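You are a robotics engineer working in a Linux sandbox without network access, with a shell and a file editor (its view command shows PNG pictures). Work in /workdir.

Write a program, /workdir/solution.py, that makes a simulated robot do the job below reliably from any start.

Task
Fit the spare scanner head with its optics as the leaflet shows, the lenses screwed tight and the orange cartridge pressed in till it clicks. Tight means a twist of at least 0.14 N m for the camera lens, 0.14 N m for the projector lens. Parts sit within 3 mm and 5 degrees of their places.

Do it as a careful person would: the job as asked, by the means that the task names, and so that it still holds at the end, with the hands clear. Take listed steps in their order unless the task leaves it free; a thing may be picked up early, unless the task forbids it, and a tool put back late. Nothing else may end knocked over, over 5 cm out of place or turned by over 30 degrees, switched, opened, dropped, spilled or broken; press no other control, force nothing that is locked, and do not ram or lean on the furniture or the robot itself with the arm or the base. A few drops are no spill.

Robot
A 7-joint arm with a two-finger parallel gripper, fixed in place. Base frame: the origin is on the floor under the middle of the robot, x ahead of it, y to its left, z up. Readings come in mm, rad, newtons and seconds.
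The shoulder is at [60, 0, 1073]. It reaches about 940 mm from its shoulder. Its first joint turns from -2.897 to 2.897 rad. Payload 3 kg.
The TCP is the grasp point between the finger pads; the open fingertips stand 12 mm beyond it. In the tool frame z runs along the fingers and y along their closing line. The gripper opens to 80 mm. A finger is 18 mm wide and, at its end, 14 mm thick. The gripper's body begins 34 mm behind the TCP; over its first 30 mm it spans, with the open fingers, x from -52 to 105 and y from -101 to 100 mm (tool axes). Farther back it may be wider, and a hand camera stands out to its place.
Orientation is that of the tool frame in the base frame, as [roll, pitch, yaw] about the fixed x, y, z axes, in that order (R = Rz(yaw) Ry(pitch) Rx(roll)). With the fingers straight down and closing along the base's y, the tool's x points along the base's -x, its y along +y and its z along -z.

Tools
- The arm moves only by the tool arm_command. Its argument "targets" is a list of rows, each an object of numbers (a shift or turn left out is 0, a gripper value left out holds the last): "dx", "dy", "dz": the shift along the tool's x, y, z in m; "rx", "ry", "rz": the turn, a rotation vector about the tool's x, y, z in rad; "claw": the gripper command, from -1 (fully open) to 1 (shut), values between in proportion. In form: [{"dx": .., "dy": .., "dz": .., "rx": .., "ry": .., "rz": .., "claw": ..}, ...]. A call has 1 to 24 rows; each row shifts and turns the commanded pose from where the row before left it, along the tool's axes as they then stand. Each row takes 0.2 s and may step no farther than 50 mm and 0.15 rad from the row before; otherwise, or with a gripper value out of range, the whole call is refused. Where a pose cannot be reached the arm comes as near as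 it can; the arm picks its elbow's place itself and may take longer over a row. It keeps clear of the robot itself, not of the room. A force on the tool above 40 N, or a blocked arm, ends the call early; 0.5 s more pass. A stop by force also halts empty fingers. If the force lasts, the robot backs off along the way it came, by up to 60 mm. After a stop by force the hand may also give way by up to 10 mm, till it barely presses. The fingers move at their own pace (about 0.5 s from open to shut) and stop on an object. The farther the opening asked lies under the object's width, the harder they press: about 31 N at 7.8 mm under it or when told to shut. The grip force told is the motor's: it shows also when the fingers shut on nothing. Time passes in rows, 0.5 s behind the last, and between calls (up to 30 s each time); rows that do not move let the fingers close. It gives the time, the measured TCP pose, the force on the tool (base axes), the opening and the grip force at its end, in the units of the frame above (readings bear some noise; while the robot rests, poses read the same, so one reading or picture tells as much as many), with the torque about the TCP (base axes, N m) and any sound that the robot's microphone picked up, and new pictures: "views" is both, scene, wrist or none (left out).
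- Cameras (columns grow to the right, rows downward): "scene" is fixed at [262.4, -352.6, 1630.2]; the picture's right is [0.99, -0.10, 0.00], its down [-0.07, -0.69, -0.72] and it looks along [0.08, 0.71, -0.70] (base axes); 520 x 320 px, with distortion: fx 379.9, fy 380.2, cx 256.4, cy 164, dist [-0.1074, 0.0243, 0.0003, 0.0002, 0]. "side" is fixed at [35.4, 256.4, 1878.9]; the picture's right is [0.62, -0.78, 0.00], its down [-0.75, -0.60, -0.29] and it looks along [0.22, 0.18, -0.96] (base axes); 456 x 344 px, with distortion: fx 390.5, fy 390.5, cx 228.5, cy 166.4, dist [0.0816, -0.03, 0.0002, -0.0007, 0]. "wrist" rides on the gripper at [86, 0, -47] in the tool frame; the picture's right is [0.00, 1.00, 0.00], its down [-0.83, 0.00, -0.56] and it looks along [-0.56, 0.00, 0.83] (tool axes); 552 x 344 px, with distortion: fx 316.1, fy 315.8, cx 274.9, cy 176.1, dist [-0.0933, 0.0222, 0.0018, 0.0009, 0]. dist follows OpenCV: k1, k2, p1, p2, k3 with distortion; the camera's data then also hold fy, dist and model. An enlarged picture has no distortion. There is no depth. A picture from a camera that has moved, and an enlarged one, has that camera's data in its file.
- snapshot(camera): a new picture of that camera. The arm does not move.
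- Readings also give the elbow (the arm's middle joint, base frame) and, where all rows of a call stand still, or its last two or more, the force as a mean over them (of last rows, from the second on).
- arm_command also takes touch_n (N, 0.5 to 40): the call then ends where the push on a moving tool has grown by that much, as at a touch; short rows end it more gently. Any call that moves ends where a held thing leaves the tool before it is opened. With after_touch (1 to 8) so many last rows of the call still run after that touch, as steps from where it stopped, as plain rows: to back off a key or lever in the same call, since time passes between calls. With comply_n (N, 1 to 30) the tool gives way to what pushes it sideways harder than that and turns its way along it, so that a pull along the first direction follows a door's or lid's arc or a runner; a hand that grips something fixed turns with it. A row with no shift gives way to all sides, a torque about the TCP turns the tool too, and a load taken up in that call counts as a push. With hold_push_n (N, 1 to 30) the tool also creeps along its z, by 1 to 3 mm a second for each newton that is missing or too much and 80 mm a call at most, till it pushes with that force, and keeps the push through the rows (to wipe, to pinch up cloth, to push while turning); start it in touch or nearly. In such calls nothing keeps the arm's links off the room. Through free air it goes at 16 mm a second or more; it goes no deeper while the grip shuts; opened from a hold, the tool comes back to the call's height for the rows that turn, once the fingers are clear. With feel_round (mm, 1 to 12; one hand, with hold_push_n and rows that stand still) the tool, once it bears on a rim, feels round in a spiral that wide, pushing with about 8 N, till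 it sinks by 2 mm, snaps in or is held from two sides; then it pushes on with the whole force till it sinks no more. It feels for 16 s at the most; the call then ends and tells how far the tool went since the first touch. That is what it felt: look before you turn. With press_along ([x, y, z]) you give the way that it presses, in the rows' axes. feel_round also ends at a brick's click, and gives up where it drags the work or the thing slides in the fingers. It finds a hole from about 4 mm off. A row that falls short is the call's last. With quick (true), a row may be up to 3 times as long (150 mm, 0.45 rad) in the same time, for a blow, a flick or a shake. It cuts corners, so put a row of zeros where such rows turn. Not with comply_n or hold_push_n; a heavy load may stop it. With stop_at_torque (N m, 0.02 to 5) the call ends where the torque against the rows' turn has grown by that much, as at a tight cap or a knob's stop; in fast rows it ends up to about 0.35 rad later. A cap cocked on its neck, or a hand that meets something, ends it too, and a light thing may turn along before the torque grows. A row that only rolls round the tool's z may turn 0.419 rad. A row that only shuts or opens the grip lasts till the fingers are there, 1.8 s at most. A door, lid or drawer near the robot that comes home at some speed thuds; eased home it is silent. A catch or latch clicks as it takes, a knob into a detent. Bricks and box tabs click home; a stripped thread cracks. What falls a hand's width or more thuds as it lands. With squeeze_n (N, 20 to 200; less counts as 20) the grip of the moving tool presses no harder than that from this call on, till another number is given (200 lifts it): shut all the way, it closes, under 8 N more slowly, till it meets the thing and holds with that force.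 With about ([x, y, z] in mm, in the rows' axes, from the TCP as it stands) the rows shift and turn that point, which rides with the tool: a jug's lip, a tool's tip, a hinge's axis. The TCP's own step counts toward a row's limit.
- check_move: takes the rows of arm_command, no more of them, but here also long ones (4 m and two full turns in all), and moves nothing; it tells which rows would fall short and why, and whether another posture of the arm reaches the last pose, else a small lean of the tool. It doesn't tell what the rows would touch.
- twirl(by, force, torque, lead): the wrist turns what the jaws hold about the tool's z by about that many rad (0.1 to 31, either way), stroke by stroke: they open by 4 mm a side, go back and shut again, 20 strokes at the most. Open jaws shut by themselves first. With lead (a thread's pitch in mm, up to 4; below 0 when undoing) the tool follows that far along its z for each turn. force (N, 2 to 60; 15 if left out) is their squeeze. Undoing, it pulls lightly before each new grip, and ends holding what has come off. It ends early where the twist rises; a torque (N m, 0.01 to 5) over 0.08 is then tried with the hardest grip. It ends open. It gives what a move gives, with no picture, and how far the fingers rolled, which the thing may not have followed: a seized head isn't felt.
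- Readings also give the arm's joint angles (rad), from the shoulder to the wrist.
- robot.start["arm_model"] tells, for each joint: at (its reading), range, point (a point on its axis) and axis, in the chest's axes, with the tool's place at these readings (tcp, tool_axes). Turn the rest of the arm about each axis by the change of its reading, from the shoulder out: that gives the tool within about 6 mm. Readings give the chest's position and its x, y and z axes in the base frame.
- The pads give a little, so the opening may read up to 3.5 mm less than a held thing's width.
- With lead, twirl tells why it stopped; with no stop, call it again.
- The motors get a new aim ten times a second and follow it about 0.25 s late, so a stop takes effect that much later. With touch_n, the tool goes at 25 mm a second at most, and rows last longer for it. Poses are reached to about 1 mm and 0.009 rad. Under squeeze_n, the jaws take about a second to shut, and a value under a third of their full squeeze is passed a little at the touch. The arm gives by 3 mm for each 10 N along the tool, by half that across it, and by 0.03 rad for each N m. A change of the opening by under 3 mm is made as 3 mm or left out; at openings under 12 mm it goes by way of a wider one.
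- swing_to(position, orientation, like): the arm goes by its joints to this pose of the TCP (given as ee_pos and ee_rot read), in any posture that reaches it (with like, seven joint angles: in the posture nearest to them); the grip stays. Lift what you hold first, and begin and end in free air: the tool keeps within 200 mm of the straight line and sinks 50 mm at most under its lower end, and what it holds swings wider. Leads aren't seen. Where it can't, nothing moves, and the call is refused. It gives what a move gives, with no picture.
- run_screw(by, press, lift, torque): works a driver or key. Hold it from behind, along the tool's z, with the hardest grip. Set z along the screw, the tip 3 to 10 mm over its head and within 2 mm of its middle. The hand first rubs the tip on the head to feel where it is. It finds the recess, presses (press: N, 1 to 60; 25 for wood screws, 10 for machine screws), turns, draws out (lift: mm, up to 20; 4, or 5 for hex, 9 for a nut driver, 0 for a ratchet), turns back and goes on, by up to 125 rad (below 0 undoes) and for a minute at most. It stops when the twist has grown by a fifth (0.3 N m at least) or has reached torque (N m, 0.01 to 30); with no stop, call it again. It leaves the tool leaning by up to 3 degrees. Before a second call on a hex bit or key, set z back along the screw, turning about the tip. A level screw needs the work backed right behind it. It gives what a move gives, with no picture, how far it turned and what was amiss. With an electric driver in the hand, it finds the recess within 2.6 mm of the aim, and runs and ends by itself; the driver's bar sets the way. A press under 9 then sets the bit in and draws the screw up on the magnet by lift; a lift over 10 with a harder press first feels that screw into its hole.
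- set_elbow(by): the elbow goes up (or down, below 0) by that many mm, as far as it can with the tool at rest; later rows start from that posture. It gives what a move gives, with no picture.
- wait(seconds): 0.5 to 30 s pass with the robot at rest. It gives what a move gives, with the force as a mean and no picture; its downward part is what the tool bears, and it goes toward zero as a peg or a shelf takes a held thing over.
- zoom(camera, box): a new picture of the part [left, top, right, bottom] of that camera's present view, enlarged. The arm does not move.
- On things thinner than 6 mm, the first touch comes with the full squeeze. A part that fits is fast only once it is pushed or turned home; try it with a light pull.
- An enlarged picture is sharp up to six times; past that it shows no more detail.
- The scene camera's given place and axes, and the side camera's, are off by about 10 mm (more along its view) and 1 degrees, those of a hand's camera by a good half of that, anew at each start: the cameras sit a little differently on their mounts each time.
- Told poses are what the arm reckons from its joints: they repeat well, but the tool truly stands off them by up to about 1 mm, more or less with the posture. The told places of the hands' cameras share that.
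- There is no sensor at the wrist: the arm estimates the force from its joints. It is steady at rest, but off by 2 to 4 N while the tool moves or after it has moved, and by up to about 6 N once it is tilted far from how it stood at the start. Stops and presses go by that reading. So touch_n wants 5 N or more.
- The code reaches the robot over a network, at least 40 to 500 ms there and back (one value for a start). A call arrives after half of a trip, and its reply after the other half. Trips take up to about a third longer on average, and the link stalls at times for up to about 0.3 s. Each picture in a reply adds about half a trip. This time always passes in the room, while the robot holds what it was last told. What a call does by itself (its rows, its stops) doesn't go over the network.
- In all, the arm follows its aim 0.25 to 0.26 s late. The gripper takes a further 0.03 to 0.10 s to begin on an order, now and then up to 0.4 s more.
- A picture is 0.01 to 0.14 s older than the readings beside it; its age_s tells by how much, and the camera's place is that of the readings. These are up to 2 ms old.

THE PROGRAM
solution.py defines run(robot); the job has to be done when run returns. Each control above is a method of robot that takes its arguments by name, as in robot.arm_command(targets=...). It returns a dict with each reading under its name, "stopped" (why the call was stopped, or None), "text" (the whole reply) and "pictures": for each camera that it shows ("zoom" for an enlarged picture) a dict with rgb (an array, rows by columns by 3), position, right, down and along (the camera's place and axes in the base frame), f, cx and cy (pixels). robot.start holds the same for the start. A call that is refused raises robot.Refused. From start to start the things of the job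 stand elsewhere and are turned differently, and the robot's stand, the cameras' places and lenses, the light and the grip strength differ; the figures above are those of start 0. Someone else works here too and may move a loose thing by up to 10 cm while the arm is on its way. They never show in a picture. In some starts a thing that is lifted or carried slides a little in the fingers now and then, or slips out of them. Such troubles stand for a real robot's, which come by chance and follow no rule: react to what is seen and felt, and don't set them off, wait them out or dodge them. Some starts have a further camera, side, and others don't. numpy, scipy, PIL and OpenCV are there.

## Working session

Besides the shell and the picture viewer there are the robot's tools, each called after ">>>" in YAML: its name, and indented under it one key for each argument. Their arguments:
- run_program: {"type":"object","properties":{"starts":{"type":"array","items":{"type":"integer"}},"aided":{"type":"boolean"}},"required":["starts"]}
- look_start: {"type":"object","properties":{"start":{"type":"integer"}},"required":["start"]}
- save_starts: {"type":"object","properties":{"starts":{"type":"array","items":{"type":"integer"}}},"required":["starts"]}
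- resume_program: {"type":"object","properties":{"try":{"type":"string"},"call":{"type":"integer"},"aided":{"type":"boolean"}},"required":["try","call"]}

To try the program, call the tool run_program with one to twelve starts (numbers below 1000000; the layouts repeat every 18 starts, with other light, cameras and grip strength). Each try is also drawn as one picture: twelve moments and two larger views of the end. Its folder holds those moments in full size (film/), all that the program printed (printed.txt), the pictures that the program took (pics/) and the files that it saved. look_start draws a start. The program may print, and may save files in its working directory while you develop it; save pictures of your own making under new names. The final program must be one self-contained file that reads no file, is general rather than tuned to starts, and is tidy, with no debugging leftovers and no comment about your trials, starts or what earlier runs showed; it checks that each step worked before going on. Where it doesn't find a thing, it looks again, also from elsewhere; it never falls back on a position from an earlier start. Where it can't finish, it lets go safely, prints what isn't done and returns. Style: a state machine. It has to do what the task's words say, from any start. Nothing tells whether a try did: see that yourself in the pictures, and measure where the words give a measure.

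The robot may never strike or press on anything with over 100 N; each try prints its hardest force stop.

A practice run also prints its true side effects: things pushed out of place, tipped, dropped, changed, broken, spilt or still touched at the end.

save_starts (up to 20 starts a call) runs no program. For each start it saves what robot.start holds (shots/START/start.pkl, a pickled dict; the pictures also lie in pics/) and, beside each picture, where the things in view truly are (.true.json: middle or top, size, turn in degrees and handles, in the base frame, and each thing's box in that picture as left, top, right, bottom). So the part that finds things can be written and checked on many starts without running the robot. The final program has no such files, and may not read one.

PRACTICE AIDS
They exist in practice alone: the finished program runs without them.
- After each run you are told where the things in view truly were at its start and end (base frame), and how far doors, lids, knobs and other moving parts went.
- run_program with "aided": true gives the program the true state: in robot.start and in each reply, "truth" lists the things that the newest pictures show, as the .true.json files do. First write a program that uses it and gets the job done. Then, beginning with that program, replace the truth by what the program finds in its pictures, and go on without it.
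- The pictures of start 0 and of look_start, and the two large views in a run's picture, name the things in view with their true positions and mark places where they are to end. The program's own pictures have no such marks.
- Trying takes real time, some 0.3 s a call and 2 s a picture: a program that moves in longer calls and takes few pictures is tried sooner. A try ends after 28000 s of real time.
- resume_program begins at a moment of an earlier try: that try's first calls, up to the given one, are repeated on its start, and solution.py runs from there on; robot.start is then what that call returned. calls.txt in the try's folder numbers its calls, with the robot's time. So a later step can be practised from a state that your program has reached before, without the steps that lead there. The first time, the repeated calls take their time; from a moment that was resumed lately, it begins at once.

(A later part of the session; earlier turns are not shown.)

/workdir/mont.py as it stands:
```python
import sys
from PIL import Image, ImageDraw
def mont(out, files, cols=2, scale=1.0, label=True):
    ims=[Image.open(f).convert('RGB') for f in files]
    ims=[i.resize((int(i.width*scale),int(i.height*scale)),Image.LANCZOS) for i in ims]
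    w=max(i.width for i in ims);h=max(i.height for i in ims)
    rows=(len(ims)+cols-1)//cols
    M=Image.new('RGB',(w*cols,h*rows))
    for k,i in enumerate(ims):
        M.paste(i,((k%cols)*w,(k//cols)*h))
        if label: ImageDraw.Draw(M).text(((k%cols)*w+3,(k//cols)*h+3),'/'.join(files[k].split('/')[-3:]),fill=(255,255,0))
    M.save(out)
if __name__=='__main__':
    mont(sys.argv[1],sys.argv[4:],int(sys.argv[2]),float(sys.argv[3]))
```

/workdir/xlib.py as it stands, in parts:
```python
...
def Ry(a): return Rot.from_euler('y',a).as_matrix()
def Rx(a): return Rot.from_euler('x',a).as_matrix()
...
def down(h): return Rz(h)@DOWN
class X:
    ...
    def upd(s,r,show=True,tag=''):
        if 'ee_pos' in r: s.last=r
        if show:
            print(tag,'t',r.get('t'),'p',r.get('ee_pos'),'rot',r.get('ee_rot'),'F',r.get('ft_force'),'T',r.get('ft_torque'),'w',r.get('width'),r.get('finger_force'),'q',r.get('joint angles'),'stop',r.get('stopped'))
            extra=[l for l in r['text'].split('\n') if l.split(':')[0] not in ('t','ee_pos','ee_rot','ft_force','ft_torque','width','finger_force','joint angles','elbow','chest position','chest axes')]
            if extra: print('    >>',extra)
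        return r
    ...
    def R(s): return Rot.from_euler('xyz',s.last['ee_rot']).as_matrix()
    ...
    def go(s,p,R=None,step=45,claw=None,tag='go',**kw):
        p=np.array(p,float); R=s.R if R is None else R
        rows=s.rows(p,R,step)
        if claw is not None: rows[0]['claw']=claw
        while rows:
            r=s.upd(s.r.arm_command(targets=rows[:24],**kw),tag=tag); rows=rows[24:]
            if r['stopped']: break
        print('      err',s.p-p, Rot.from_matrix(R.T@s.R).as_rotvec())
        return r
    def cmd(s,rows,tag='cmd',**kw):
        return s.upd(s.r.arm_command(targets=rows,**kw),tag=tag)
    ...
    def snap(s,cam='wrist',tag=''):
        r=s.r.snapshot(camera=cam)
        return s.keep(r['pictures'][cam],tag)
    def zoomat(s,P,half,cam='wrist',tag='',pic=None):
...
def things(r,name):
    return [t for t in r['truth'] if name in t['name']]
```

```bash
cd /workdir; R=$(ls -d runs/* | tail -1); grep -v "joints allow.*\]\"\]$" $R/printed.txt | sed 's/ q \[[^]]*\]//' | cut -c1-420; tail -3 $R/calls.txt; P=($R/pics/*.png); python3 mont.py v/a.png 3 1.0 "${P[@]:4:12}"
```

```text
dict_keys(['stopped', 'text', 'taken', 'truth', 'pictures']) taken
go t 2.0 p [577.5, 290.3, 860.6] rot [-3.14, 0.0, 3.14] F [-0.3, 2.1, 1.3] T [-0.16, -0.01, -0.19] w 80.0 0.0 stop None
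      err [-0.5  0.3  0.6] [0.002 0.    0.002]
zero t 2.8 p [577.4, 290.3, 860.1] rot [-3.141, 0.002, 3.14] F [0.3, 1.7, 0.4] T [-0.05, -0.01, -0.06] w 80.0 0.1 stop None
zero t 3.6 p [577.4, 290.3, 860.3] rot [-3.141, 0.002, 3.14] F [0.3, 1.7, 0.4] T [-0.05, -0.01, -0.05] w 80.0 0.0 stop None
+.3 t 4.3 p [577.4, 290.3, 860.2] rot [-3.141, 0.002, 3.14] F [0.3, 1.8, 0.3] T [-0.05, -0.01, -0.05] w 80.0 0.1 stop None
+.3 t 5.1 p [577.4, 290.3, 860.2] rot [-3.141, 0.002, 3.14] F [0.4, 1.6, 0.3] T [-0.03, -0.01, -0.05] w 80.0 0.0 stop None
+.3 t 5.9 p [576.6, 290.2, 860.1] rot [-3.141, 0.002, 3.14] F [0.6, 2.0, 0.1] T [0.01, 0.1, -0.14] w 80.0 0.0 stop None
+.3 t 6.7 p [576.7, 290.2, 860.1] rot [-3.141, 0.002, 3.14] F [0.7, 2.0, 0.1] T [0.01, 0.1, -0.14] w 80.0 0.0 stop None
+.3 t 7.5 p [576.7, 290.2, 860.1] rot [-3.141, 0.002, 3.14] F [0.6, 2.1, 0.0] T [0.01, 0.1, -0.14] w 80.0 0.0 stop None
-.5 t 8.2 p [576.7, 290.2, 860.1] rot [-3.141, 0.002, 3.14] F [0.7, 2.1, 0.1] T [0.01, 0.1, -0.14] w 80.0 0.0 stop None
-.5 t 9.0 p [576.7, 290.3, 860.1] rot [-3.141, 0.002, 3.14] F [0.6, 2.1, 0.1] T [0.0, 0.1, -0.13] w 80.0 0.1 stop None
-.5 t 9.8 p [577.6, 290.2, 860.2] rot [-3.141, 0.002, 3.14] F [0.6, 1.7, 0.1] T [-0.03, 0.15, -0.08] w 80.0 0.1 stop None
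ry t 10.5 p [577.8, 290.3, 860.4] rot [-3.14, -0.007, 3.14] F [0.1, 0.5, 0.0] T [0.02, 0.13, -0.09] w 80.0 0.1 stop None
ry t 11.3 p [577.7, 290.2, 860.2] rot [-3.14, -0.007, 3.14] F [0.1, 0.4, -0.1] T [0.03, 0.14, -0.09] w 80.0 0.0 stop None
ry t 12.1 p [577.7, 290.2, 860.2] rot [-3.14, -0.007, 3.14] F [0.2, 0.5, -0.1] T [0.03, 0.14, -0.09] w 80.0 0.0 stop None
go t 13.0 p [578.3, 290.6, 800.0] rot [-3.14, -0.011, 3.142] F [0.5, -0.1, -0.5] T [0.11, 0.11, 0.03] w 44.0 0.1 stop None
      err [0.3 0.6 0. ] [ 0.002  0.011 -0.   ]
go t 14.2 p [578.1, 289.8, 761.3] rot [3.141, 0.003, 3.14] F [-0.1, 0.1, -0.2] T [0.05, 0.08, -0.01] w 44.0 0.0 stop None
      err [ 0.1 -0.2  0.3] [-0.001 -0.003  0.002]
go t 15.0 p [577.6, 289.6, 760.3] rot [3.141, 0.003, 3.14] F [0.4, 0.2, -0.7] T [0.05, 0.17, 0.11] w 44.0 0.0 stop None
      err [-0.4 -0.4 -0.7] [-0.001 -0.003  0.002]
shut t 16.0 p [577.6, 289.6, 760.3] rot [3.141, 0.003, 3.14] F [0.4, 0.2, -0.7] T [0.05, 0.16, 0.12] w 23.8 43.1 stop None
go t 17.3 p [577.0, 289.4, 859.5] rot [3.14, -0.001, -3.134] F [-0.3, -0.5, -0.3] T [0.15, -0.02, -0.11] w 23.8 42.9 stop None
      err [-1.  -0.6 -0.5] [-0.002  0.001 -0.008]
go t 19.0 p [599.7, 75.1, 860.2] rot [-3.142, 0.0, 3.14] F [-1.4, -0.4, -1.6] T [0.13, 0.0, -0.12] w 23.8 43.5 stop None
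      err [-0.3  0.1  0.2] [-0.    -0.     0.002]
go t 19.7 p [600.3, 75.4, 828.8] rot [3.141, 0.003, 3.14] F [0.1, -0.4, -1.2] T [0.03, 0.02, 0.03] w 23.8 43.6 stop None
      err [0.3 0.4 0.8] [-0.001 -0.003  0.002]
go t 20.5 p [600.1, 74.9, 827.2] rot [3.141, 0.002, 3.14] F [0.7, -0.3, -1.5] T [0.05, 0.11, 0.07] w 23.8 43.3 stop None
      err [ 0.1 -0.1 -0.8] [-0.001 -0.002  0.002]
go t 22.0 p [600.6, 75.1, 823.2] rot [3.141, 0.002, 3.14] F [0.7, 0.9, 0.3] T [-0.03, 0.2, 0.07] w 23.8 43.1 stop stopped in row 4: the force on the tool changed by as much as was asked; the commanded pose now lies on the row's line, as far along as the tool got
    >> ["joints allow a turn about the tool's z of: [2.618, -4.538]", "stopped in row 4: the force on the tool changed by as much as was asked; the commanded pose now lies on the row's line, as far along as the tool got"]
      err [ 0.6  0.1 18.2] [-0.001 -0.002  0.002]
open t 23.0 p [600.7, 75.2, 823.2] rot [-3.14, -0.007, 3.14] F [0.9, 1.1, -0.5] T [-0.02, 0.1, 0.1] w 35.8 0.0 stop None
go t 23.8 p [599.2, 74.8, 859.5] rot [-3.141, 0.004, 3.138] F [-1.5, 1.3, -2.1] T [-0.09, -0.04, -0.02] w 35.8 0.0 stop None
      err [-0.8 -0.2 -0.5] [ 0.001 -0.004  0.004]
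[{'name': 'blue filter', 'centre': [629.0, 176.0, 749.0], 'size': [25.0, 25.0, 18.0], 'yaw': 34.0, 'tilt': 0, 'foot_top_z': [740.0, 758.0]}, {'name': 'blue filter', 'centre': [708.0, 389.0, 749.0], 'size': [25.0, 25.0, 18.0], 'yaw': -46.0, 'tilt': 0, 'foot_top_z': [740.0, 758.0]}, {'name': 'blue filter', 'centre': [600.0, 80.0, 808.0], 'size': [25.0, 25.0, 18.0], 'yaw': -10.0, 'tilt': 28, 'foot_top_z': [792.0, 825.0]
go t 25.4 p [532.6, 227.3, 880.4] rot [-3.14, 0.002, -3.141] F [0.2, -0.9, -0.9] T [0.14, -0.03, -0.11] w 79.6 0.0 stop None
      err [-1.4 -0.7  0.4] [ 0.002 -0.002 -0.001]
go t 26.3 p [533.9, 228.6, 800.1] rot [3.14, 0.0, -3.14] F [0.0, -0.3, 0.7] T [0.15, 0.13, -0.06] w 79.6 0.2 stop None
      err [-0.1  0.6  0.1] [-0.002  0.    -0.002]
go t 27.3 p [534.2, 227.8, 783.0] rot [3.14, 0.0, -3.14] F [0.6, -0.4, -0.2] T [0.12, 0.11, 0.0] w 79.6 0.0 stop None
      err [ 0.2 -0.2  0. ] [-0.002  0.    -0.002]
go t 28.1 p [534.1, 227.8, 783.1] rot [3.14, 0.0, -3.14] F [0.6, -0.3, -0.1] T [0.12, 0.11, 0.0] w 79.6 0.0 stop None
      err [ 0.1 -0.2  0.1] [-0.002  0.    -0.002]
shut t 29.3 p [534.0, 228.2, 783.3] rot [3.14, 0.002, -3.14] F [-0.4, -0.7, 0.2] T [0.16, 0.0, 0.03] w 37.0 42.8 stop None
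go t 30.7 p [534.9, 228.0, 900.0] rot [3.14, -0.004, -3.14] F [1.8, -0.9, -1.1] T [0.26, 0.15, -0.15] w 37.0 43.4 stop None
      err [0.9 0.  0. ] [-0.002  0.004 -0.002]
go t 32.1 p [599.3, 74.6, 899.6] rot [-3.141, -0.003, 3.138] F [-0.5, -0.8, -0.8] T [0.0, 0.12, 0.11] w 37.0 42.9 stop None
      err [-0.7 -0.4 -0.4] [0.001 0.003 0.004]
go t 32.9 p [600.7, 75.6, 863.2] rot [-3.141, 0.002, -3.136] F [1.5, 0.5, -2.1] T [0.05, 0.03, 0.01] w 37.0 43.4 stop None
      err [0.7 0.6 1.2] [ 0.001 -0.002 -0.006]
go t 33.7 p [599.7, 74.4, 861.1] rot [-3.141, 0.0, 3.138] F [0.5, 0.1, -1.6] T [0.14, 0.06, 0.21] w 37.0 43.2 stop None
      err [-0.3 -0.6 -0.9] [0.001 0.    0.004]
go t 35.8 p [599.4, 75.0, 847.6] rot [-3.141, 0.0, 3.138] F [-2.3, 0.9, -0.4] T [0.01, -0.22, 0.16] w 37.0 42.7 stop stopped in row 7: the force on the tool changed by as much as was asked; the commanded pose now lies on the row's line, as far along as the tool got
    >> ["joints allow a turn about the tool's z of: [2.618, -4.538]", "stopped in row 7: the force on the tool changed by as much as was asked; the commanded pose now lies on the row's line, as far along as the tool got"]
      err [-0.6  0.  17.6] [0.001 0.    0.004]
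[{'name': 'camera lens', 'centre': [599.0, 76.0, 829.0], 'size': [46.0, 46.0, 50.0], 'yaw': 80.0, 'tilt': 0, 'foot_top_z': [804.0, 854.0]}, {'name': 'camera lens', 'centre': [703.0, 279.0, 765.0], 'size': [46.0, 46.0, 50.0], 'yaw': 122.0, 'tilt': 0, 'foot_top_z': [740.0, 790.0]}]
46 35.8 s arm_command
47 35.9 s snapshot
48 35.9 s snapshot
```

View /workdir/v/a.png

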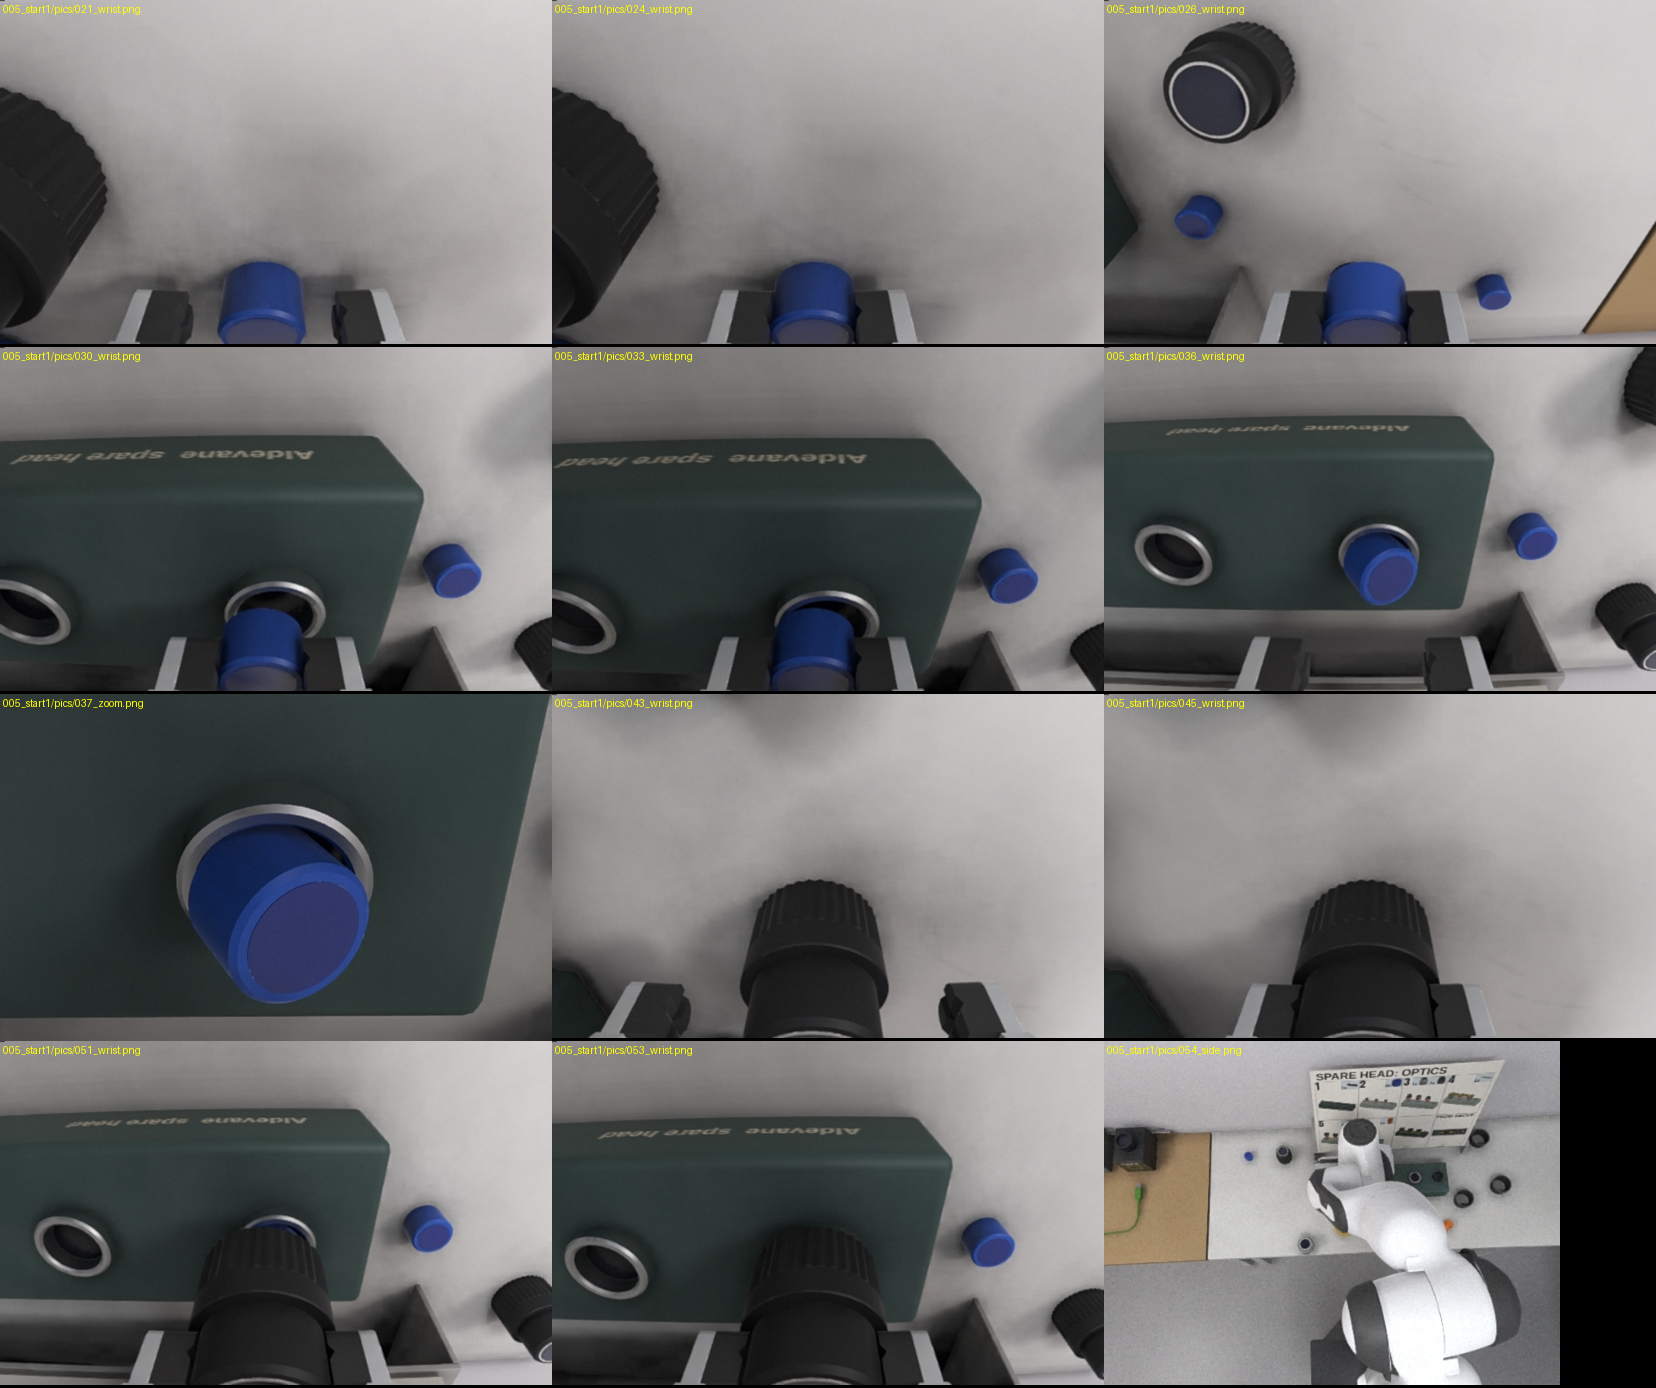

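```bash
cd /workdir; python3 - <<'EOF'
s=open('xlib.py').read()
s=s.replace("""            if extra: print('    >>',extra)""","""            extra=[l for l in extra if not l.startswith(('joints allow','stopped in'))]
            if extra: print('    >>',extra)""")
s=s.replace("""'q',r.get('joint angles'),'stop',r.get('stopped'))""","""'q7',r['joint angles'][6],(r.get('stopped') or '')[:150])""")
s=s.replace("""        print('      err',s.p-p, Rot.from_matrix(R.T@s.R).as_rotvec())\n""","")
s=s.replace("""    def cmd(s""","""    def fine(s,p,R,tol=.35,n=4):
        s.go(p,R)
        for k in range(n):
            if np.linalg.norm((s.p-p)[:2])<tol: break
            s.go(p,R,tag='  fine')
    def truth(s,name,near):
        for cam in ('wrist','scene','side'):
            t=[t for t in things(s.r.snapshot(camera=cam),name) if np.hypot(*(np.array(t['centre'][:2])-near[:2]))<30]
            if t: print('   TRUTH',t); return t[0]
    def cmd(s""")
open('xlib.py','w').write(s)
EOF
cat > e3.py <<'EOF'
def run(robot):
    x=X(robot); T=robot.start; D=down(0)
    M=[np.array([600.2,79-90*k]) for k in range(3)]
    for f,m in zip([[578,290],[629,176],[708,389]],M):
        x.go([*f,860],D,claw=-0.1)
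        x.fine([*f,775],D); x.go([*f,761],D,step=15)
        x.cmd([dict(claw=1)],tag='shut')
        x.go([*f,860],D)
        x.go([*m,860],D)
        x.fine([*m,826],D); x.snap(tag='over')
        x.go([*m,805],D,step=3,touch_n=6); x.snap(tag='in')
        x.cmd([dict(claw=0.1)],tag='open')
        x.go([*m,860],D); x.truth('filter',m)
    m=M[0]
    x.go([534,228,880],D,claw=-.5)
    x.fine([534,228,800],D);x.go([534,228,783],D,step=10)
    x.cmd([dict(claw=1)],tag='shut')
    x.go([534,228,900],D)
    x.go([*m,900],D)
    x.fine([*m,858],D); x.snap(tag='over')
    x.go([*m,825],D,step=3,touch_n=6); x.truth('camera',m)
    for k in range(6):
        x.upd(robot.twirl(by=3,force=20,torque=.25,lead=1.),tag='twirl'); x.truth('camera',m)
EOF
cat xlib.py e3.py > solution.py
cat > last.sh <<'EOF'
#!/bin/bash
cd /workdir; ls -d runs/* | sort | tail -1
EOF
chmod +x last.sh
```

```text
(no output)
```

>>> run_program:
  starts: [1]
  aided: true

```text
start 1: the program ran to its end; ended at 194 s after 81 calls; force stops 1, the hardest at 40 N; side effects: none; picture: runs/006_start1/film.png
truly, at the start (base frame, mm): blue filter middle [629.0, 176.0, 749.0], turned 34.0 degrees; lens hood middle [727.0, -311.0, 754.0], turned 127.0 degrees; blue filter middle [708.0, 389.0, 749.0], turned -46.0 degrees; lens hood middle [541.0, -243.0, 754.0], turned 92.0 degrees; blue filter middle [578.0, 290.0, 749.0], turned -18.0 degrees; lens hood middle [579.0, -353.0, 754.0], turned 24.0 degrees; yellow lens guard middle [479.0, 17.0, 752.0], turned 90.0 degrees; camera lens middle [534.0, 228.0, 765.0], turned 80.0 degrees; projector lens middle [424.0, 220.0, 765.0], turned -84.0 degrees; camera lens middle [703.0, 279.0, 765.0], turned 122.0 degrees;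 drying cartridge middle [462.0, -186.0, 751.0], turned 135.0 degrees; leaflet middle [741.0, -35.0, 958.0], turned -90.0 degrees; spare scanner head middle [600.0, -35.0, 773.0], turned -90.0 degrees
truly, at the end (base frame, mm): blue filter middle [600.0, -10.0, 804.0], turned 34.0 degrees; lens hood middle [727.0, -311.0, 754.0], turned 127.0 degrees; blue filter middle [600.0, -100.0, 804.0], turned -46.0 degrees; lens hood middle [541.0, -243.0, 754.0], turned 92.0 degrees; blue filter middle [599.0, 80.0, 804.0], turned -19.0 degrees; lens hood middle [579.0, -353.0, 754.0], turned 24.0 degrees; yellow lens guard middle [479.0, 17.0, 752.0], turned 90.0 degrees; camera lens middle [600.0, 80.0, 821.0], turned 126.0 degrees; projector lens middle [424.0, 220.0, 765.0], turned -84.0 degrees; camera lens middle [703.0, 279.0, 765.0], turned 122.0 degrees; drying cartridge middle [462.0, -186.0, 751.0], turned 135.0 degrees; spare scanner head middle [600.0, -35.0, 773.0], turned -90.0 degrees; leaflet middle [713.0, -347.0, 940.0], turned -81.0 degrees
a lens', 'centre': [600.0, 80.0, 823.0], 'size': [46.0, 46.0, 50.0], 'yaw': 80.0, 'tilt': 0, 'foot_top_z': [798.0, 848.0]}]
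twirl t 80.2 p [600.4, 79.7, 840.8] rot [3.14, 0.0, 2.225] F [0.2, -0.3, -1.7] T [0.1, 0.05, 0.08] w 56.6 0.1 q7 0.885 
    >> ['mean force: [0.23, -0.23, -1.72]', 'stops so far: 1, the hardest at 40 N', 'fingers rolled: 3.002', 'strokes: 3']
   TRUTH [{'name': 'camera lens', 'centre': [600.0, 80.0, 823.0], 'size': [46.0, 46.0, 50.0], 'yaw': -92.0, 'tilt': 0, 'foot_top_z': [798.0, 848.0]}]
twirl t 96.8 p [600.4, 79.5, 840.6] rot [-3.141, 0.002, 1.319] F [-0.2, 0.8, 1.0] T [0.0, 0.1, -0.04] w 57.8 0.1 q7 1.744 
    >> ['mean force: [-0.3, 0.74, 0.81]', 'stops so far: 1, the hardest at 40 N', 'fingers rolled: 3.002', 'strokes: 2']
   TRUTH [{'name': 'camera lens', 'centre': [600.0, 80.0, 822.0], 'size': [46.0, 46.0, 50.0], 'yaw': 96.0, 'tilt': 0, 'foot_top_z': [797.0, 847.0]}]
twirl t 121.5 p [600.4, 78.8, 840.2] rot [3.14, 0.009, 1.457] F [0.8, -0.8, 0.2] T [0.2, 0.08, -0.11] w 57.8 0.1 q7 1.642 
    >> ['mean force: [0.87, -0.72, 0.24]', 'stops so far: 1, the hardest at 40 N', 'fingers rolled: 3.002', 'strokes: 3']
   TRUTH [{'name': 'camera lens', 'centre': [600.0, 80.0, 822.0], 'size': [46.0, 46.0, 50.0], 'yaw': -76.0, 'tilt': 0, 'foot_top_z': [797.0, 847.0]}]
twirl t 144.9 p [600.4, 79.3, 840.0] rot [-3.135, 0.005, 1.59] F [0.0, 0.6, 0.1] T [0.12, 0.02, -0.04] w 57.8 0.0 q7 1.504 
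    >> ['mean force: [-0.03, 0.69, 0.12]', 'stops so far: 1, the hardest at 40 N', 'fingers rolled: 3.002', 'strokes: 3']
   TRUTH [{'name': 'camera lens', 'centre': [600.0, 80.0, 821.0], 'size': [46.0, 46.0, 50.0], 'yaw': 111.0, 'tilt': 0, 'foot_top_z': [796.0, 846.0]}]
twirl t 169.0 p [600.4, 79.3, 839.8] rot [-3.128, 0.003, 1.726] F [-1.5, 0.0, 0.7] T [0.1, -0.17, -0.06] w 57.8 0.0 q7 1.353 
    >> ['mean force: [-1.47, 0.03, 0.66]', 'stops so far: 1, the hardest at 40 N', 'fingers rolled: 3.002', 'strokes: 3']
   TRUTH [{'name': 'camera lens', 'centre': [600.0, 80.0, 821.0], 'size': [46.0, 46.0, 50.0], 'yaw': -62.0, 'tilt': 0, 'foot_top_z': [796.0, 846.0]}]
twirl t 193.4 p [600.6, 79.0, 839.4] rot [-3.129, -0.007, 1.861] F [-0.7, 0.7, 0.7] T [-0.03, -0.07, -0.08] w 57.8 0.1 q7 1.194 
    >> ['mean force: [-0.72, 0.67, 0.68]', 'stops so far: 1, the hardest at 40 N', 'fingers rolled: 3.002', 'strokes: 3']
   TRUTH [{'name': 'camera lens', 'centre': [600.0, 80.0, 821.0], 'size': [46.0, 46.0, 50.0], 'yaw': 126.0, 'tilt': 0, 'foot_top_z': [796.0, 846.0]}]
```

```bash
cd /workdir; R=$(./last.sh); grep -v "^go" $R/printed.txt | cut -c1-330 | head -60; grep -n twirl $R/calls.txt
```

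```text
shut t 4.7 p [577.7, 289.7, 760.9] rot [-3.14, -0.007, -3.136] F [-0.4, 0.0, -0.1] T [0.19, 0.0, 0.15] w 23.8 42.4 q7 0.604 
    >> ['mean force: [-0.52, -0.36, 0.24]']
  fine t 8.9 p [599.9, 79.6, 825.6] rot [-3.142, -0.003, -3.136] F [-0.3, 0.2, -2.0] T [0.08, 0.0, 0.04] w 23.8 42.8 q7 0.18 
  fine t 9.7 p [600.0, 78.5, 825.6] rot [3.14, 0.005, 3.136] F [-0.2, 0.2, -2.4] T [0.1, 0.09, 0.08] w 23.8 42.6 q7 0.185 
  fine t 10.5 p [599.9, 79.4, 826.9] rot [3.141, -0.005, 3.136] F [-0.4, -0.8, -2.4] T [0.2, 0.05, -0.06] w 23.8 43.2 q7 0.188 
  fine t 11.3 p [599.9, 78.6, 825.8] rot [3.14, 0.004, -3.136] F [-0.7, -0.7, -2.3] T [0.13, 0.17, 0.07] w 23.8 43.5 q7 0.178 
open t 13.6 p [600.1, 78.8, 822.4] rot [3.14, 0.004, -3.136] F [-0.6, 0.3, -1.8] T [0.09, 0.07, 0.03] w 35.8 0.1 q7 0.178 
    >> ['mean force: [-0.71, 0.28, -1.73]']
   TRUTH [{'name': 'blue filter', 'centre': [600.0, 80.0, 804.0], 'size': [25.0, 25.0, 18.0], 'yaw': -19.0, 'tilt': 0, 'foot_top_z': [795.0, 813.0]}]
  fine t 17.4 p [629.4, 175.9, 775.0] rot [-3.141, -0.005, 3.136] F [-0.2, 0.1, 0.0] T [0.07, -0.09, -0.15] w 43.8 0.0 q7 0.365 
  fine t 18.1 p [628.3, 175.6, 775.3] rot [3.14, 0.004, -3.138] F [0.7, 0.2, 0.0] T [0.07, -0.01, -0.02] w 43.8 0.1 q7 0.36 
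  fine t 18.9 p [629.3, 175.8, 775.0] rot [3.14, 0.004, -3.138] F [-0.4, -0.5, -0.5] T [0.13, -0.13, -0.06] w 43.8 0.1 q7 0.36 
  fine t 19.7 p [629.4, 175.8, 775.0] rot [3.142, -0.005, 3.136] F [0.0, -1.6, 0.0] T [0.25, -0.05, -0.08] w 43.8 0.1 q7 0.365 
    >> ['stops so far: 1, the hardest at 40 N']
shut t 21.7 p [629.9, 176.7, 767.7] rot [-3.14, -0.007, -3.137] F [0.0, -0.7, -1.0] T [0.12, 0.05, 0.03] w 23.6 43.3 q7 0.361 
    >> ['mean force: [0.17, -0.77, -0.78]', 'stops so far: 1, the hardest at 40 N']
    >> ['stops so far: 1, the hardest at 40 N']
    >> ['stops so far: 1, the hardest at 40 N']
    >> ['stops so far: 1, the hardest at 40 N']
  fine t 25.9 p [601.3, -10.9, 825.8] rot [3.142, 0.0, 3.14] F [2.7, 0.1, -0.4] T [0.04, -0.17, 0.1] w 23.6 43.1 q7 -0.003 
    >> ['stops so far: 1, the hardest at 40 N']
  fine t 26.7 p [600.2, -10.9, 826.5] rot [-3.14, -0.002, -3.133] F [4.0, -0.3, -1.6] T [0.14, -0.13, -0.09] w 23.6 43.2 q7 -0.01 
    >> ['stops so far: 1, the hardest at 40 N']
    >> ['stops so far: 1, the hardest at 40 N']
open t 29.2 p [598.3, -11.5, 821.9] rot [-3.138, -0.007, -3.142] F [-1.3, -0.9, 0.7] T [0.21, -0.08, 0.04] w 35.6 0.0 q7 -0.002 
    >> ['mean force: [0.03, -0.7, 0.61]', 'stops so far: 1, the hardest at 40 N']
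    >> ['stops so far: 1, the hardest at 40 N']
   TRUTH [{'name': 'blue filter', 'centre': [600.0, -10.0, 804.0], 'size': [25.0, 25.0, 18.0], 'yaw': 34.0, 'tilt': 0, 'foot_top_z': [795.0, 813.0]}]
    >> ['stops so far: 1, the hardest at 40 N']
    >> ['stops so far: 1, the hardest at 40 N']
    >> ['stops so far: 1, the hardest at 40 N']
shut t 36.0 p [708.1, 389.4, 760.9] rot [-3.138, -0.002, 3.141] F [-0.3, -0.3, 0.4] T [0.24, 0.04, 0.1] w 24.0 42.7 q7 0.59 
    >> ['mean force: [-0.31, -0.36, 0.33]', 'stops so far: 1, the hardest at 40 N']
    >> ['stops so far: 1, the hardest at 40 N']
    >> ['stops so far: 1, the hardest at 40 N']
    >> ['stops so far: 1, the hardest at 40 N']
  fine t 41.8 p [599.7, -100.3, 825.4] rot [3.14, -0.007, -3.142] F [-0.1, -1.2, 0.9] T [0.17, 0.01, 0.01] w 24.0 42.2 q7 -0.192 
    >> ['stops so far: 1, the hardest at 40 N']
  fine t 42.6 p [600.4, -101.2, 825.9] rot [-3.135, 0.004, 3.141] F [-0.1, -1.1, 0.8] T [0.21, 0.13, 0.09] w 24.0 43.0 q7 -0.187 
    >> ['stops so far: 1, the hardest at 40 N']
    >> ['stops so far: 1, the hardest at 40 N']
open t 45.0 p [600.5, -100.8, 821.2] rot [-3.142, 0.002, -3.14] F [0.4, -1.4, 0.7] T [0.3, 0.04, -0.11] w 36.0 0.0 q7 -0.194 
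    >> ['mean force: [0.4, -1.44, 0.65]', 'stops so far: 1, the hardest at 40 N']
    >> ['stops so far: 1, the hardest at 40 N']
   TRUTH [{'name': 'blue filter', 'centre': [600.0, -100.0, 804.0], 'size': [25.0, 25.0, 18.0], 'yaw': -46.0, 'tilt': 0, 'foot_top_z': [795.0, 813.0]}]
    >> ['stops so far: 1, the hardest at 40 N']
    >> ['stops so far: 1, the hardest at 40 N']
  fine t 49.9 p [534.6, 228.3, 799.7] rot [-3.141, 0.003, 3.142] F [0.3, -0.3, 0.0] T [0.17, -0.01, -0.01] w 60.0 0.0 q7 0.543 
    >> ['stops so far: 1, the hardest at 40 N']
  fine t 50.7 p [534.3, 227.4, 799.6] rot [-3.141, 0.003, 3.142] F [0.1, 0.0, -0.6] T [0.11, 0.11, -0.03] w 60.0 0.0 q7 0.543 
    >> ['stops so far: 1, the hardest at 40 N']
  fine t 51.4 p [534.0, 227.5, 799.3] rot [3.135, -0.007, -3.141] F [-0.4, -0.1, -0.8] T [0.17, -0.01, -0.05] w 60.0 0.0 q7 0.527 
    >> ['stops so far: 1, the hardest at 40 N']
  fine t 52.2 p [533.8, 229.0, 800.5] rot [-3.141, 0.003, 3.142] F [-0.8, -0.4, -1.3] T [0.18, -0.1, -0.16] w 60.0 0.0 q7 0.546 
    >> ['stops so far: 1, the hardest at 40 N']
    >> ['stops so far: 1, the hardest at 40 N']
shut t 54.6 p [533.6, 227.5, 783.0] rot [-3.14, 0.0, -3.141] F [0.0, 0.0, -0.6] T [-0.04, -0.1, 0.12] w 37.0 43.2 q7 0.55 
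    >> ['mean force: [0.03, -0.04, -0.29]', 'stops so far: 1, the hardest at 40 N']
    >> ['stops so far: 1, the hardest at 40 N']
    >> ['stops so far: 1, the hardest at 40 N']
70:70 80.2 s twirl
72:72 96.8 s twirl
74:74 121.5 s twirl
76:76 144.9 s twirl
78:78 169.0 s twirl
80:80 193.4 s twirl
```

```bash
cd /workdir; R=$(./last.sh); grep -v ">>" $R/printed.txt | grep "^go" | sed -n '5,26p' | cut -c1-230;  grep -v ">>" $R/printed.txt | grep "^go" | tail -4 | cut -c1-200
```

```text
go t 7.4 p [601.2, 79.2, 861.1] rot [3.138, 0.004, 3.138] F [-1.2, 0.6, 0.2] T [-0.02, 0.03, -0.12] w 23.8 43.2 q7 0.176 
go t 8.2 p [600.5, 78.7, 825.8] rot [-3.142, -0.003, -3.136] F [-0.6, 0.6, -2.5] T [0.03, -0.01, 0.0] w 23.8 43.2 q7 0.178 
go t 12.5 p [600.1, 78.8, 822.4] rot [3.14, 0.004, -3.136] F [-1.5, 0.3, -0.8] T [0.09, 0.06, 0.02] w 23.8 43.0 q7 0.18 stopped in row 3: the force on the tool changed by as much as was asked; the commanded pose now lies on the ro
go t 14.4 p [600.9, 79.5, 859.9] rot [-3.133, -0.004, 3.136] F [-0.4, 0.7, 1.0] T [0.05, 0.03, -0.14] w 35.8 0.0 q7 0.192 
go t 15.6 p [629.2, 175.5, 860.0] rot [-3.141, 0.002, -3.14] F [0.6, -1.3, 0.9] T [0.1, -0.09, 0.16] w 43.8 0.0 q7 0.347 
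go t 16.6 p [628.3, 177.3, 775.3] rot [3.14, 0.004, -3.138] F [0.5, 0.4, -0.4] T [0.1, -0.01, 0.04] w 43.8 0.1 q7 0.363 
go t 20.7 p [630.1, 176.7, 767.5] rot [-3.14, -0.007, -3.137] F [0.5, -0.9, -0.5] T [0.1, 0.06, 0.05] w 43.8 0.0 q7 0.361 stopped in row 1: the force on the tool passed its limit at 40 N (the readings are from after the stop); the
go t 22.8 p [628.7, 176.1, 859.7] rot [-3.14, 0.0, 3.138] F [1.7, -1.1, -1.2] T [0.27, 0.11, -0.03] w 23.6 43.1 q7 0.353 
go t 24.4 p [600.0, -10.8, 860.3] rot [3.14, 0.004, 3.14] F [0.6, 0.6, -0.3] T [0.06, 0.2, -0.03] w 23.6 43.6 q7 -0.009 
go t 25.2 p [601.2, -10.9, 825.9] rot [3.14, 0.004, 3.14] F [2.5, -0.3, 0.5] T [0.05, -0.07, 0.04] w 23.6 43.0 q7 -0.005 
go t 28.1 p [600.3, -11.0, 822.1] rot [-3.14, 0.002, -3.131] F [3.0, -0.4, 0.8] T [0.12, -0.13, 0.07] w 23.6 43.2 q7 -0.01 stopped in row 4: the force on the tool changed by as much as was asked; the commanded pose now lies on the
go t 29.9 p [599.6, -11.0, 860.0] rot [-3.14, 0.004, -3.14] F [-0.5, 0.0, -0.3] T [0.04, -0.06, -0.2] w 35.6 0.1 q7 -0.007 
go t 32.6 p [708.5, 389.5, 861.8] rot [3.142, -0.005, 3.141] F [-0.6, -0.8, -1.6] T [0.07, -0.09, -0.04] w 43.6 0.0 q7 0.585 
go t 33.7 p [708.1, 389.3, 774.7] rot [3.136, 0.004, -3.142] F [1.1, 0.9, -1.9] T [0.03, 0.24, 0.02] w 43.6 0.0 q7 0.588 
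go t 34.5 p [708.0, 389.4, 761.0] rot [-3.138, -0.002, 3.141] F [-0.4, -0.7, 0.4] T [0.29, 0.04, 0.11] w 43.6 0.2 q7 0.59 
go t 37.3 p [708.3, 388.1, 860.3] rot [-3.14, 0.002, 3.141] F [0.2, -0.9, 0.1] T [0.03, -0.06, -0.15] w 24.0 43.2 q7 0.586 
go t 40.3 p [601.2, -100.8, 857.5] rot [3.138, 0.002, -3.14] F [-0.6, 0.7, 0.3] T [-0.12, -0.04, 0.0] w 24.0 42.5 q7 -0.197 
go t 41.0 p [600.3, -102.2, 826.5] rot [3.14, 0.004, -3.141] F [0.2, -0.5, 0.7] T [0.05, 0.14, 0.01] w 24.0 42.8 q7 -0.201 
go t 43.9 p [600.4, -100.8, 821.3] rot [-3.142, 0.002, -3.14] F [0.4, -1.4, 0.6] T [0.31, 0.04, -0.11] w 24.0 43.0 q7 -0.194 stopped in row 3: the force on the tool changed by as much as was asked; the commanded pose now lies on t
go t 45.9 p [600.0, -100.8, 860.1] rot [-3.142, 0.002, 3.142] F [0.0, 0.3, 0.1] T [0.0, 0.03, -0.01] w 36.0 0.1 q7 -0.192 
go t 48.1 p [534.8, 227.8, 880.1] rot [-3.138, 0.001, 3.14] F [-0.6, 0.0, 0.8] T [0.13, -0.17, 0.0] w 60.0 0.2 q7 0.504 
go t 49.1 p [533.4, 228.5, 800.8] rot [-3.14, -0.005, 3.141] F [1.1, -0.1, -0.1] T [0.24, 0.09, 0.11] w 60.0 0.0 q7 0.539 
go t 55.8 p [533.7, 227.3, 899.7] rot [-3.14, -0.002, -3.141] F [0.6, -1.0, -1.3] T [0.12, 0.13, -0.13] w 37.0 42.4 q7 0.489 
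go t 57.2 p [600.8, 79.0, 900.1] rot [-3.14, -0.002, -3.141] F [0.8, 0.8, -1.6] T [-0.03, 0.14, 0.04] w 37.0 43.2 q7 0.164 
go t 58.1 p [599.7, 79.4, 858.3] rot [-3.14, 0.0, -3.14] F [0.0, -1.0, -1.6] T [0.3, 0.05, 0.02] w 37.0 43.7 q7 0.173 
go t 63.7 p [600.0, 79.3, 841.2] rot [-3.14, 0.005, -3.14] F [-0.9, -1.2, 2.6] T [0.13, -0.01, 0.04] w 37.0 43.4 q7 0.176 stopped in row 8: the force on the tool changed by as much as was asked; the c
```

View /workdir/runs/006_start1/film.png

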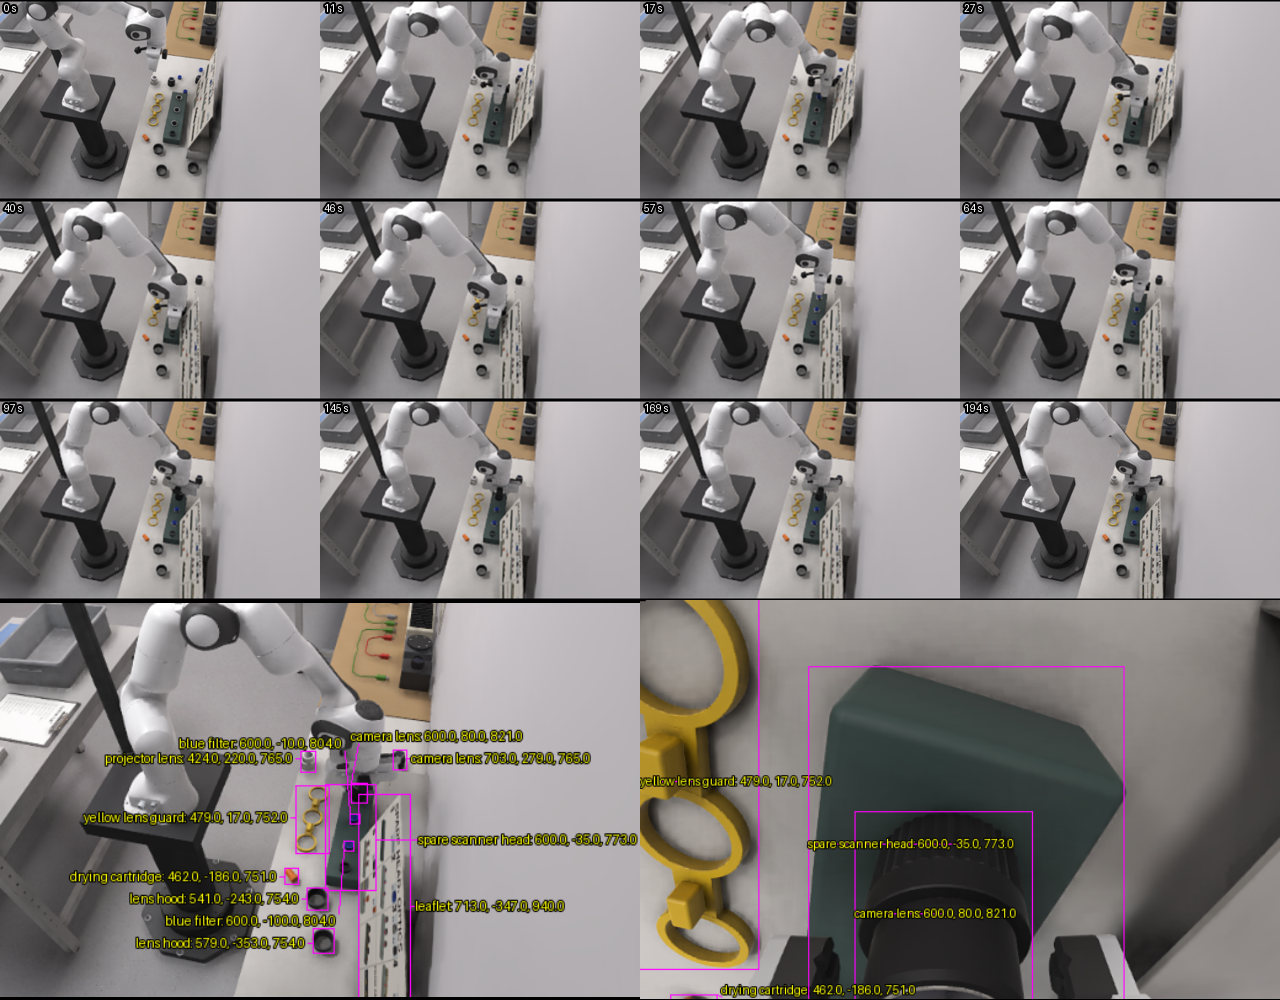

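```bash
cd /workdir; cat > e4.py <<'EOF'
def run(robot):
    x=X(robot); D=down(0)
    # hand shape as the fixed cameras see it
    for yaw in (0,np.pi/2):
        x.go([470,-250,1000],down(yaw)@Ry(0.0))
        x.zoomat(x.p+[0,0,60],150,'scene',tag='hand')
    x.go([470,-250,1000],down(0),claw=0)
    x.go([470,-350,1150],Rx(.6)@down(0)); x.zoomat(x.p+x.R@[0,0,-50],110,'scene',tag='hand')
    x.go([470,-350,1150],Rx(.6)@down(np.pi/2)); x.zoomat(x.p+x.R@[0,0,-50],110,'scene',tag='hand')
    x.go([470,-250,1000],down(0),claw=-1)
    # bench
    for p,R in [([560,-330,1000],down(0.9)@Ry(-.3)),([560,-330,900],down(1.1)@Ry(-.5)),([500,-250,1050],down(0)@Ry(-.4)),([500,250,1050],down(0)@Ry(-.4)),([560,300,900],down(-1.1)@Ry(-.5)),([480,300,1000],down(0)@Ry(.3)),([480,-300,1000],down(0)@Ry(.3))]:
        x.go(p,R); x.snap(tag='bench')
    # calibration set with tilts
    for p,R in [([560,-10,930],down(0)),([540,-10,900],down(0)@Ry(-.35)),([600,-10,900],down(0)@Ry(.35)),([580,-50,900],Rx(.35)@down(0)),([580,40,900],Rx(-.35)@down(0)),([580,-10,880],down(.7)),([580,-10,880],down(-.7)),([590,-10,850],down(0)),([590,-130,850],down(0)),([590,-130,930],down(0)@Ry(.3))]:
        x.go(p,R); x.cmd([{}]); x.snap(tag='cal')
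        x.zoomat([600,-10,800] if p[1]>-100 else [600,-135,800],35,tag='calz')
EOF
cat xlib.py e4.py > solution.py
python3 - <<'EOF'
import pickle, json, glob, numpy as np
heads={0:(413,400,-45),2:(520,470,-45),6:(590,470,-45),8:(555,435,-45),9:(484,435,-45),10:(555,435,-45)}
for i in range(18):
    T={}
    for f in glob.glob(f'/workdir/shots/{i}/pics/*.true.json'):
        for t in json.load(open(f))['things']: T[(t['name'],tuple(t['centre']))]=t
    h=[t for t in T.values() if 'spare' in t['name']]
    if not h: continue
    c=np.array(h[0]['centre'][:2]); a=np.radians(h[0]['yaw']); R=np.array([[np.cos(a),np.sin(a)],[-np.sin(a),np.cos(a)]])
    print(i,'base',(R@(np.array([60,0])-c)).round(), '; '.join(f"{k[0][:3]} {(R@(np.array(k[1][:2])-c)).round().astype(int).tolist()}"+(f"y{(t['yaw']-h[0]['yaw']+180)%360-180:.0f}" if k[0][:3] in('dry','yel') else '') for k,t in sorted(T.items()) if k[0][:3] not in ('spa','lea')))
EOF
```

```text
1 base [ -35. -540.] blu [-325, -22]; blu [-211, 29]; blu [-424, 108]; cam [-263, -66]; cam [-314, 103]; dry [151, -138]y-135; len [208, -59]; len [318, -21]; len [276, 127]; pro [-255, -176]; yel [-52, -121]y-180
3 base [ -35. -490.] blu [-437, -34]; blu [-332, 3]; blu [-272, 128]; cam [-360, -161]; cam [-455, -106]; dry [285, 97]y25; len [213, -105]; len [340, -79]; len [265, 17]; pro [-231, -90]; yel [-14, -124]y9
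4 base [ 107. -508.] blu [-168, -186]; blu [-363, 14]; blu [-197, -129]; cam [-327, -62]; cam [-219, -62]; dry [214, -75]y-105; len [321, -83]; len [260, 37]; len [397, 21]; pro [-455, -22]; yel [3, -103]y2
5 base [ -42. -658.] blu [-218, -156]; blu [-140, -153]; blu [-288, 23]; cam [-458, -103]; cam [-315, -83]; dry [207, -146]y-145; len [235, 22]; len [354, -69]; len [265, 115]; pro [-218, 3]; yel [18, -120]y5
7 base [  57. -558.] blu [-399, -86]; blu [-203, -37]; blu [-264, 82]; cam [-322, -92]; cam [-284, -13]; dry [-22, -172]y0; len [180, -115]; len [261, -93]; len [306, 74]; pro [-395, 75]; yel [-40, -94]y2
11 base [  57. -607.] blu [-448, 13]; blu [-316, -32]; blu [-237, -36]; cam [-106, -116]; cam [-262, 134]; dry [339, 27]y13; len [224, 28]; len [353, -42]; len [301, 117]; pro [-295, -131]; yel [71, -132]y177
12 base [   8. -607.] blu [-363, -149]; blu [-386, -91]; blu [-306, -93]; cam [-238, -28]; cam [-325, 81]; dry [-16, -180]y-160; len [202, -136]; len [249, 54]; len [392, -18]; pro [-197, -109]; yel [0, -117]y2
13 base [ -42. -608.] blu [-199, -42]; blu [-282, 62]; blu [-216, 27]; cam [-450, -80]; cam [-156, -146]; dry [230, -149]y-162; len [283, 8]; len [362, -58]; len [287, 126]; pro [-274, -88]; yel [57, -124]y-164
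14 base [ -42. -658.] blu [-360, 16]; blu [-380, 148]; blu [-245, 60]; cam [-409, -135]; cam [-275, -88]; dry [36, -84]y-30; len [186, -131]; len [276, -144]; len [317, 86]; pro [-436, 25]; yel [-13, -157]y1
15 base [-135. -490.] blu [-266, -79]; blu [-349, -67]; blu [-346, 1]; cam [-168, -102]; cam [-226, 2]; dry [307, 115]y7; len [196, -100]; len [311, -64]; len [249, 49]; pro [-311, 139]; yel [16, -124]y-4
16 base [ -78. -508.] blu [11, -180]; blu [-173, -112]; blu [-254, -70]; cam [-255, -1]; cam [-444, -6]; dry [245, 103]y-96; len [200, -117]; len [390, 129]; len [241, 21]; pro [-339, 105]; yel [1, -111]y-5
17 base [  65. -540.] blu [-226, -138]; blu [-260, -21]; blu [-297, 154]; cam [-452, -134]; cam [-396, 111]; dry [253, -89]y104; len [359, -104]; len [250, 30]; len [371, 119]; pro [-372, -44]; yel [13, -143]y-2
```

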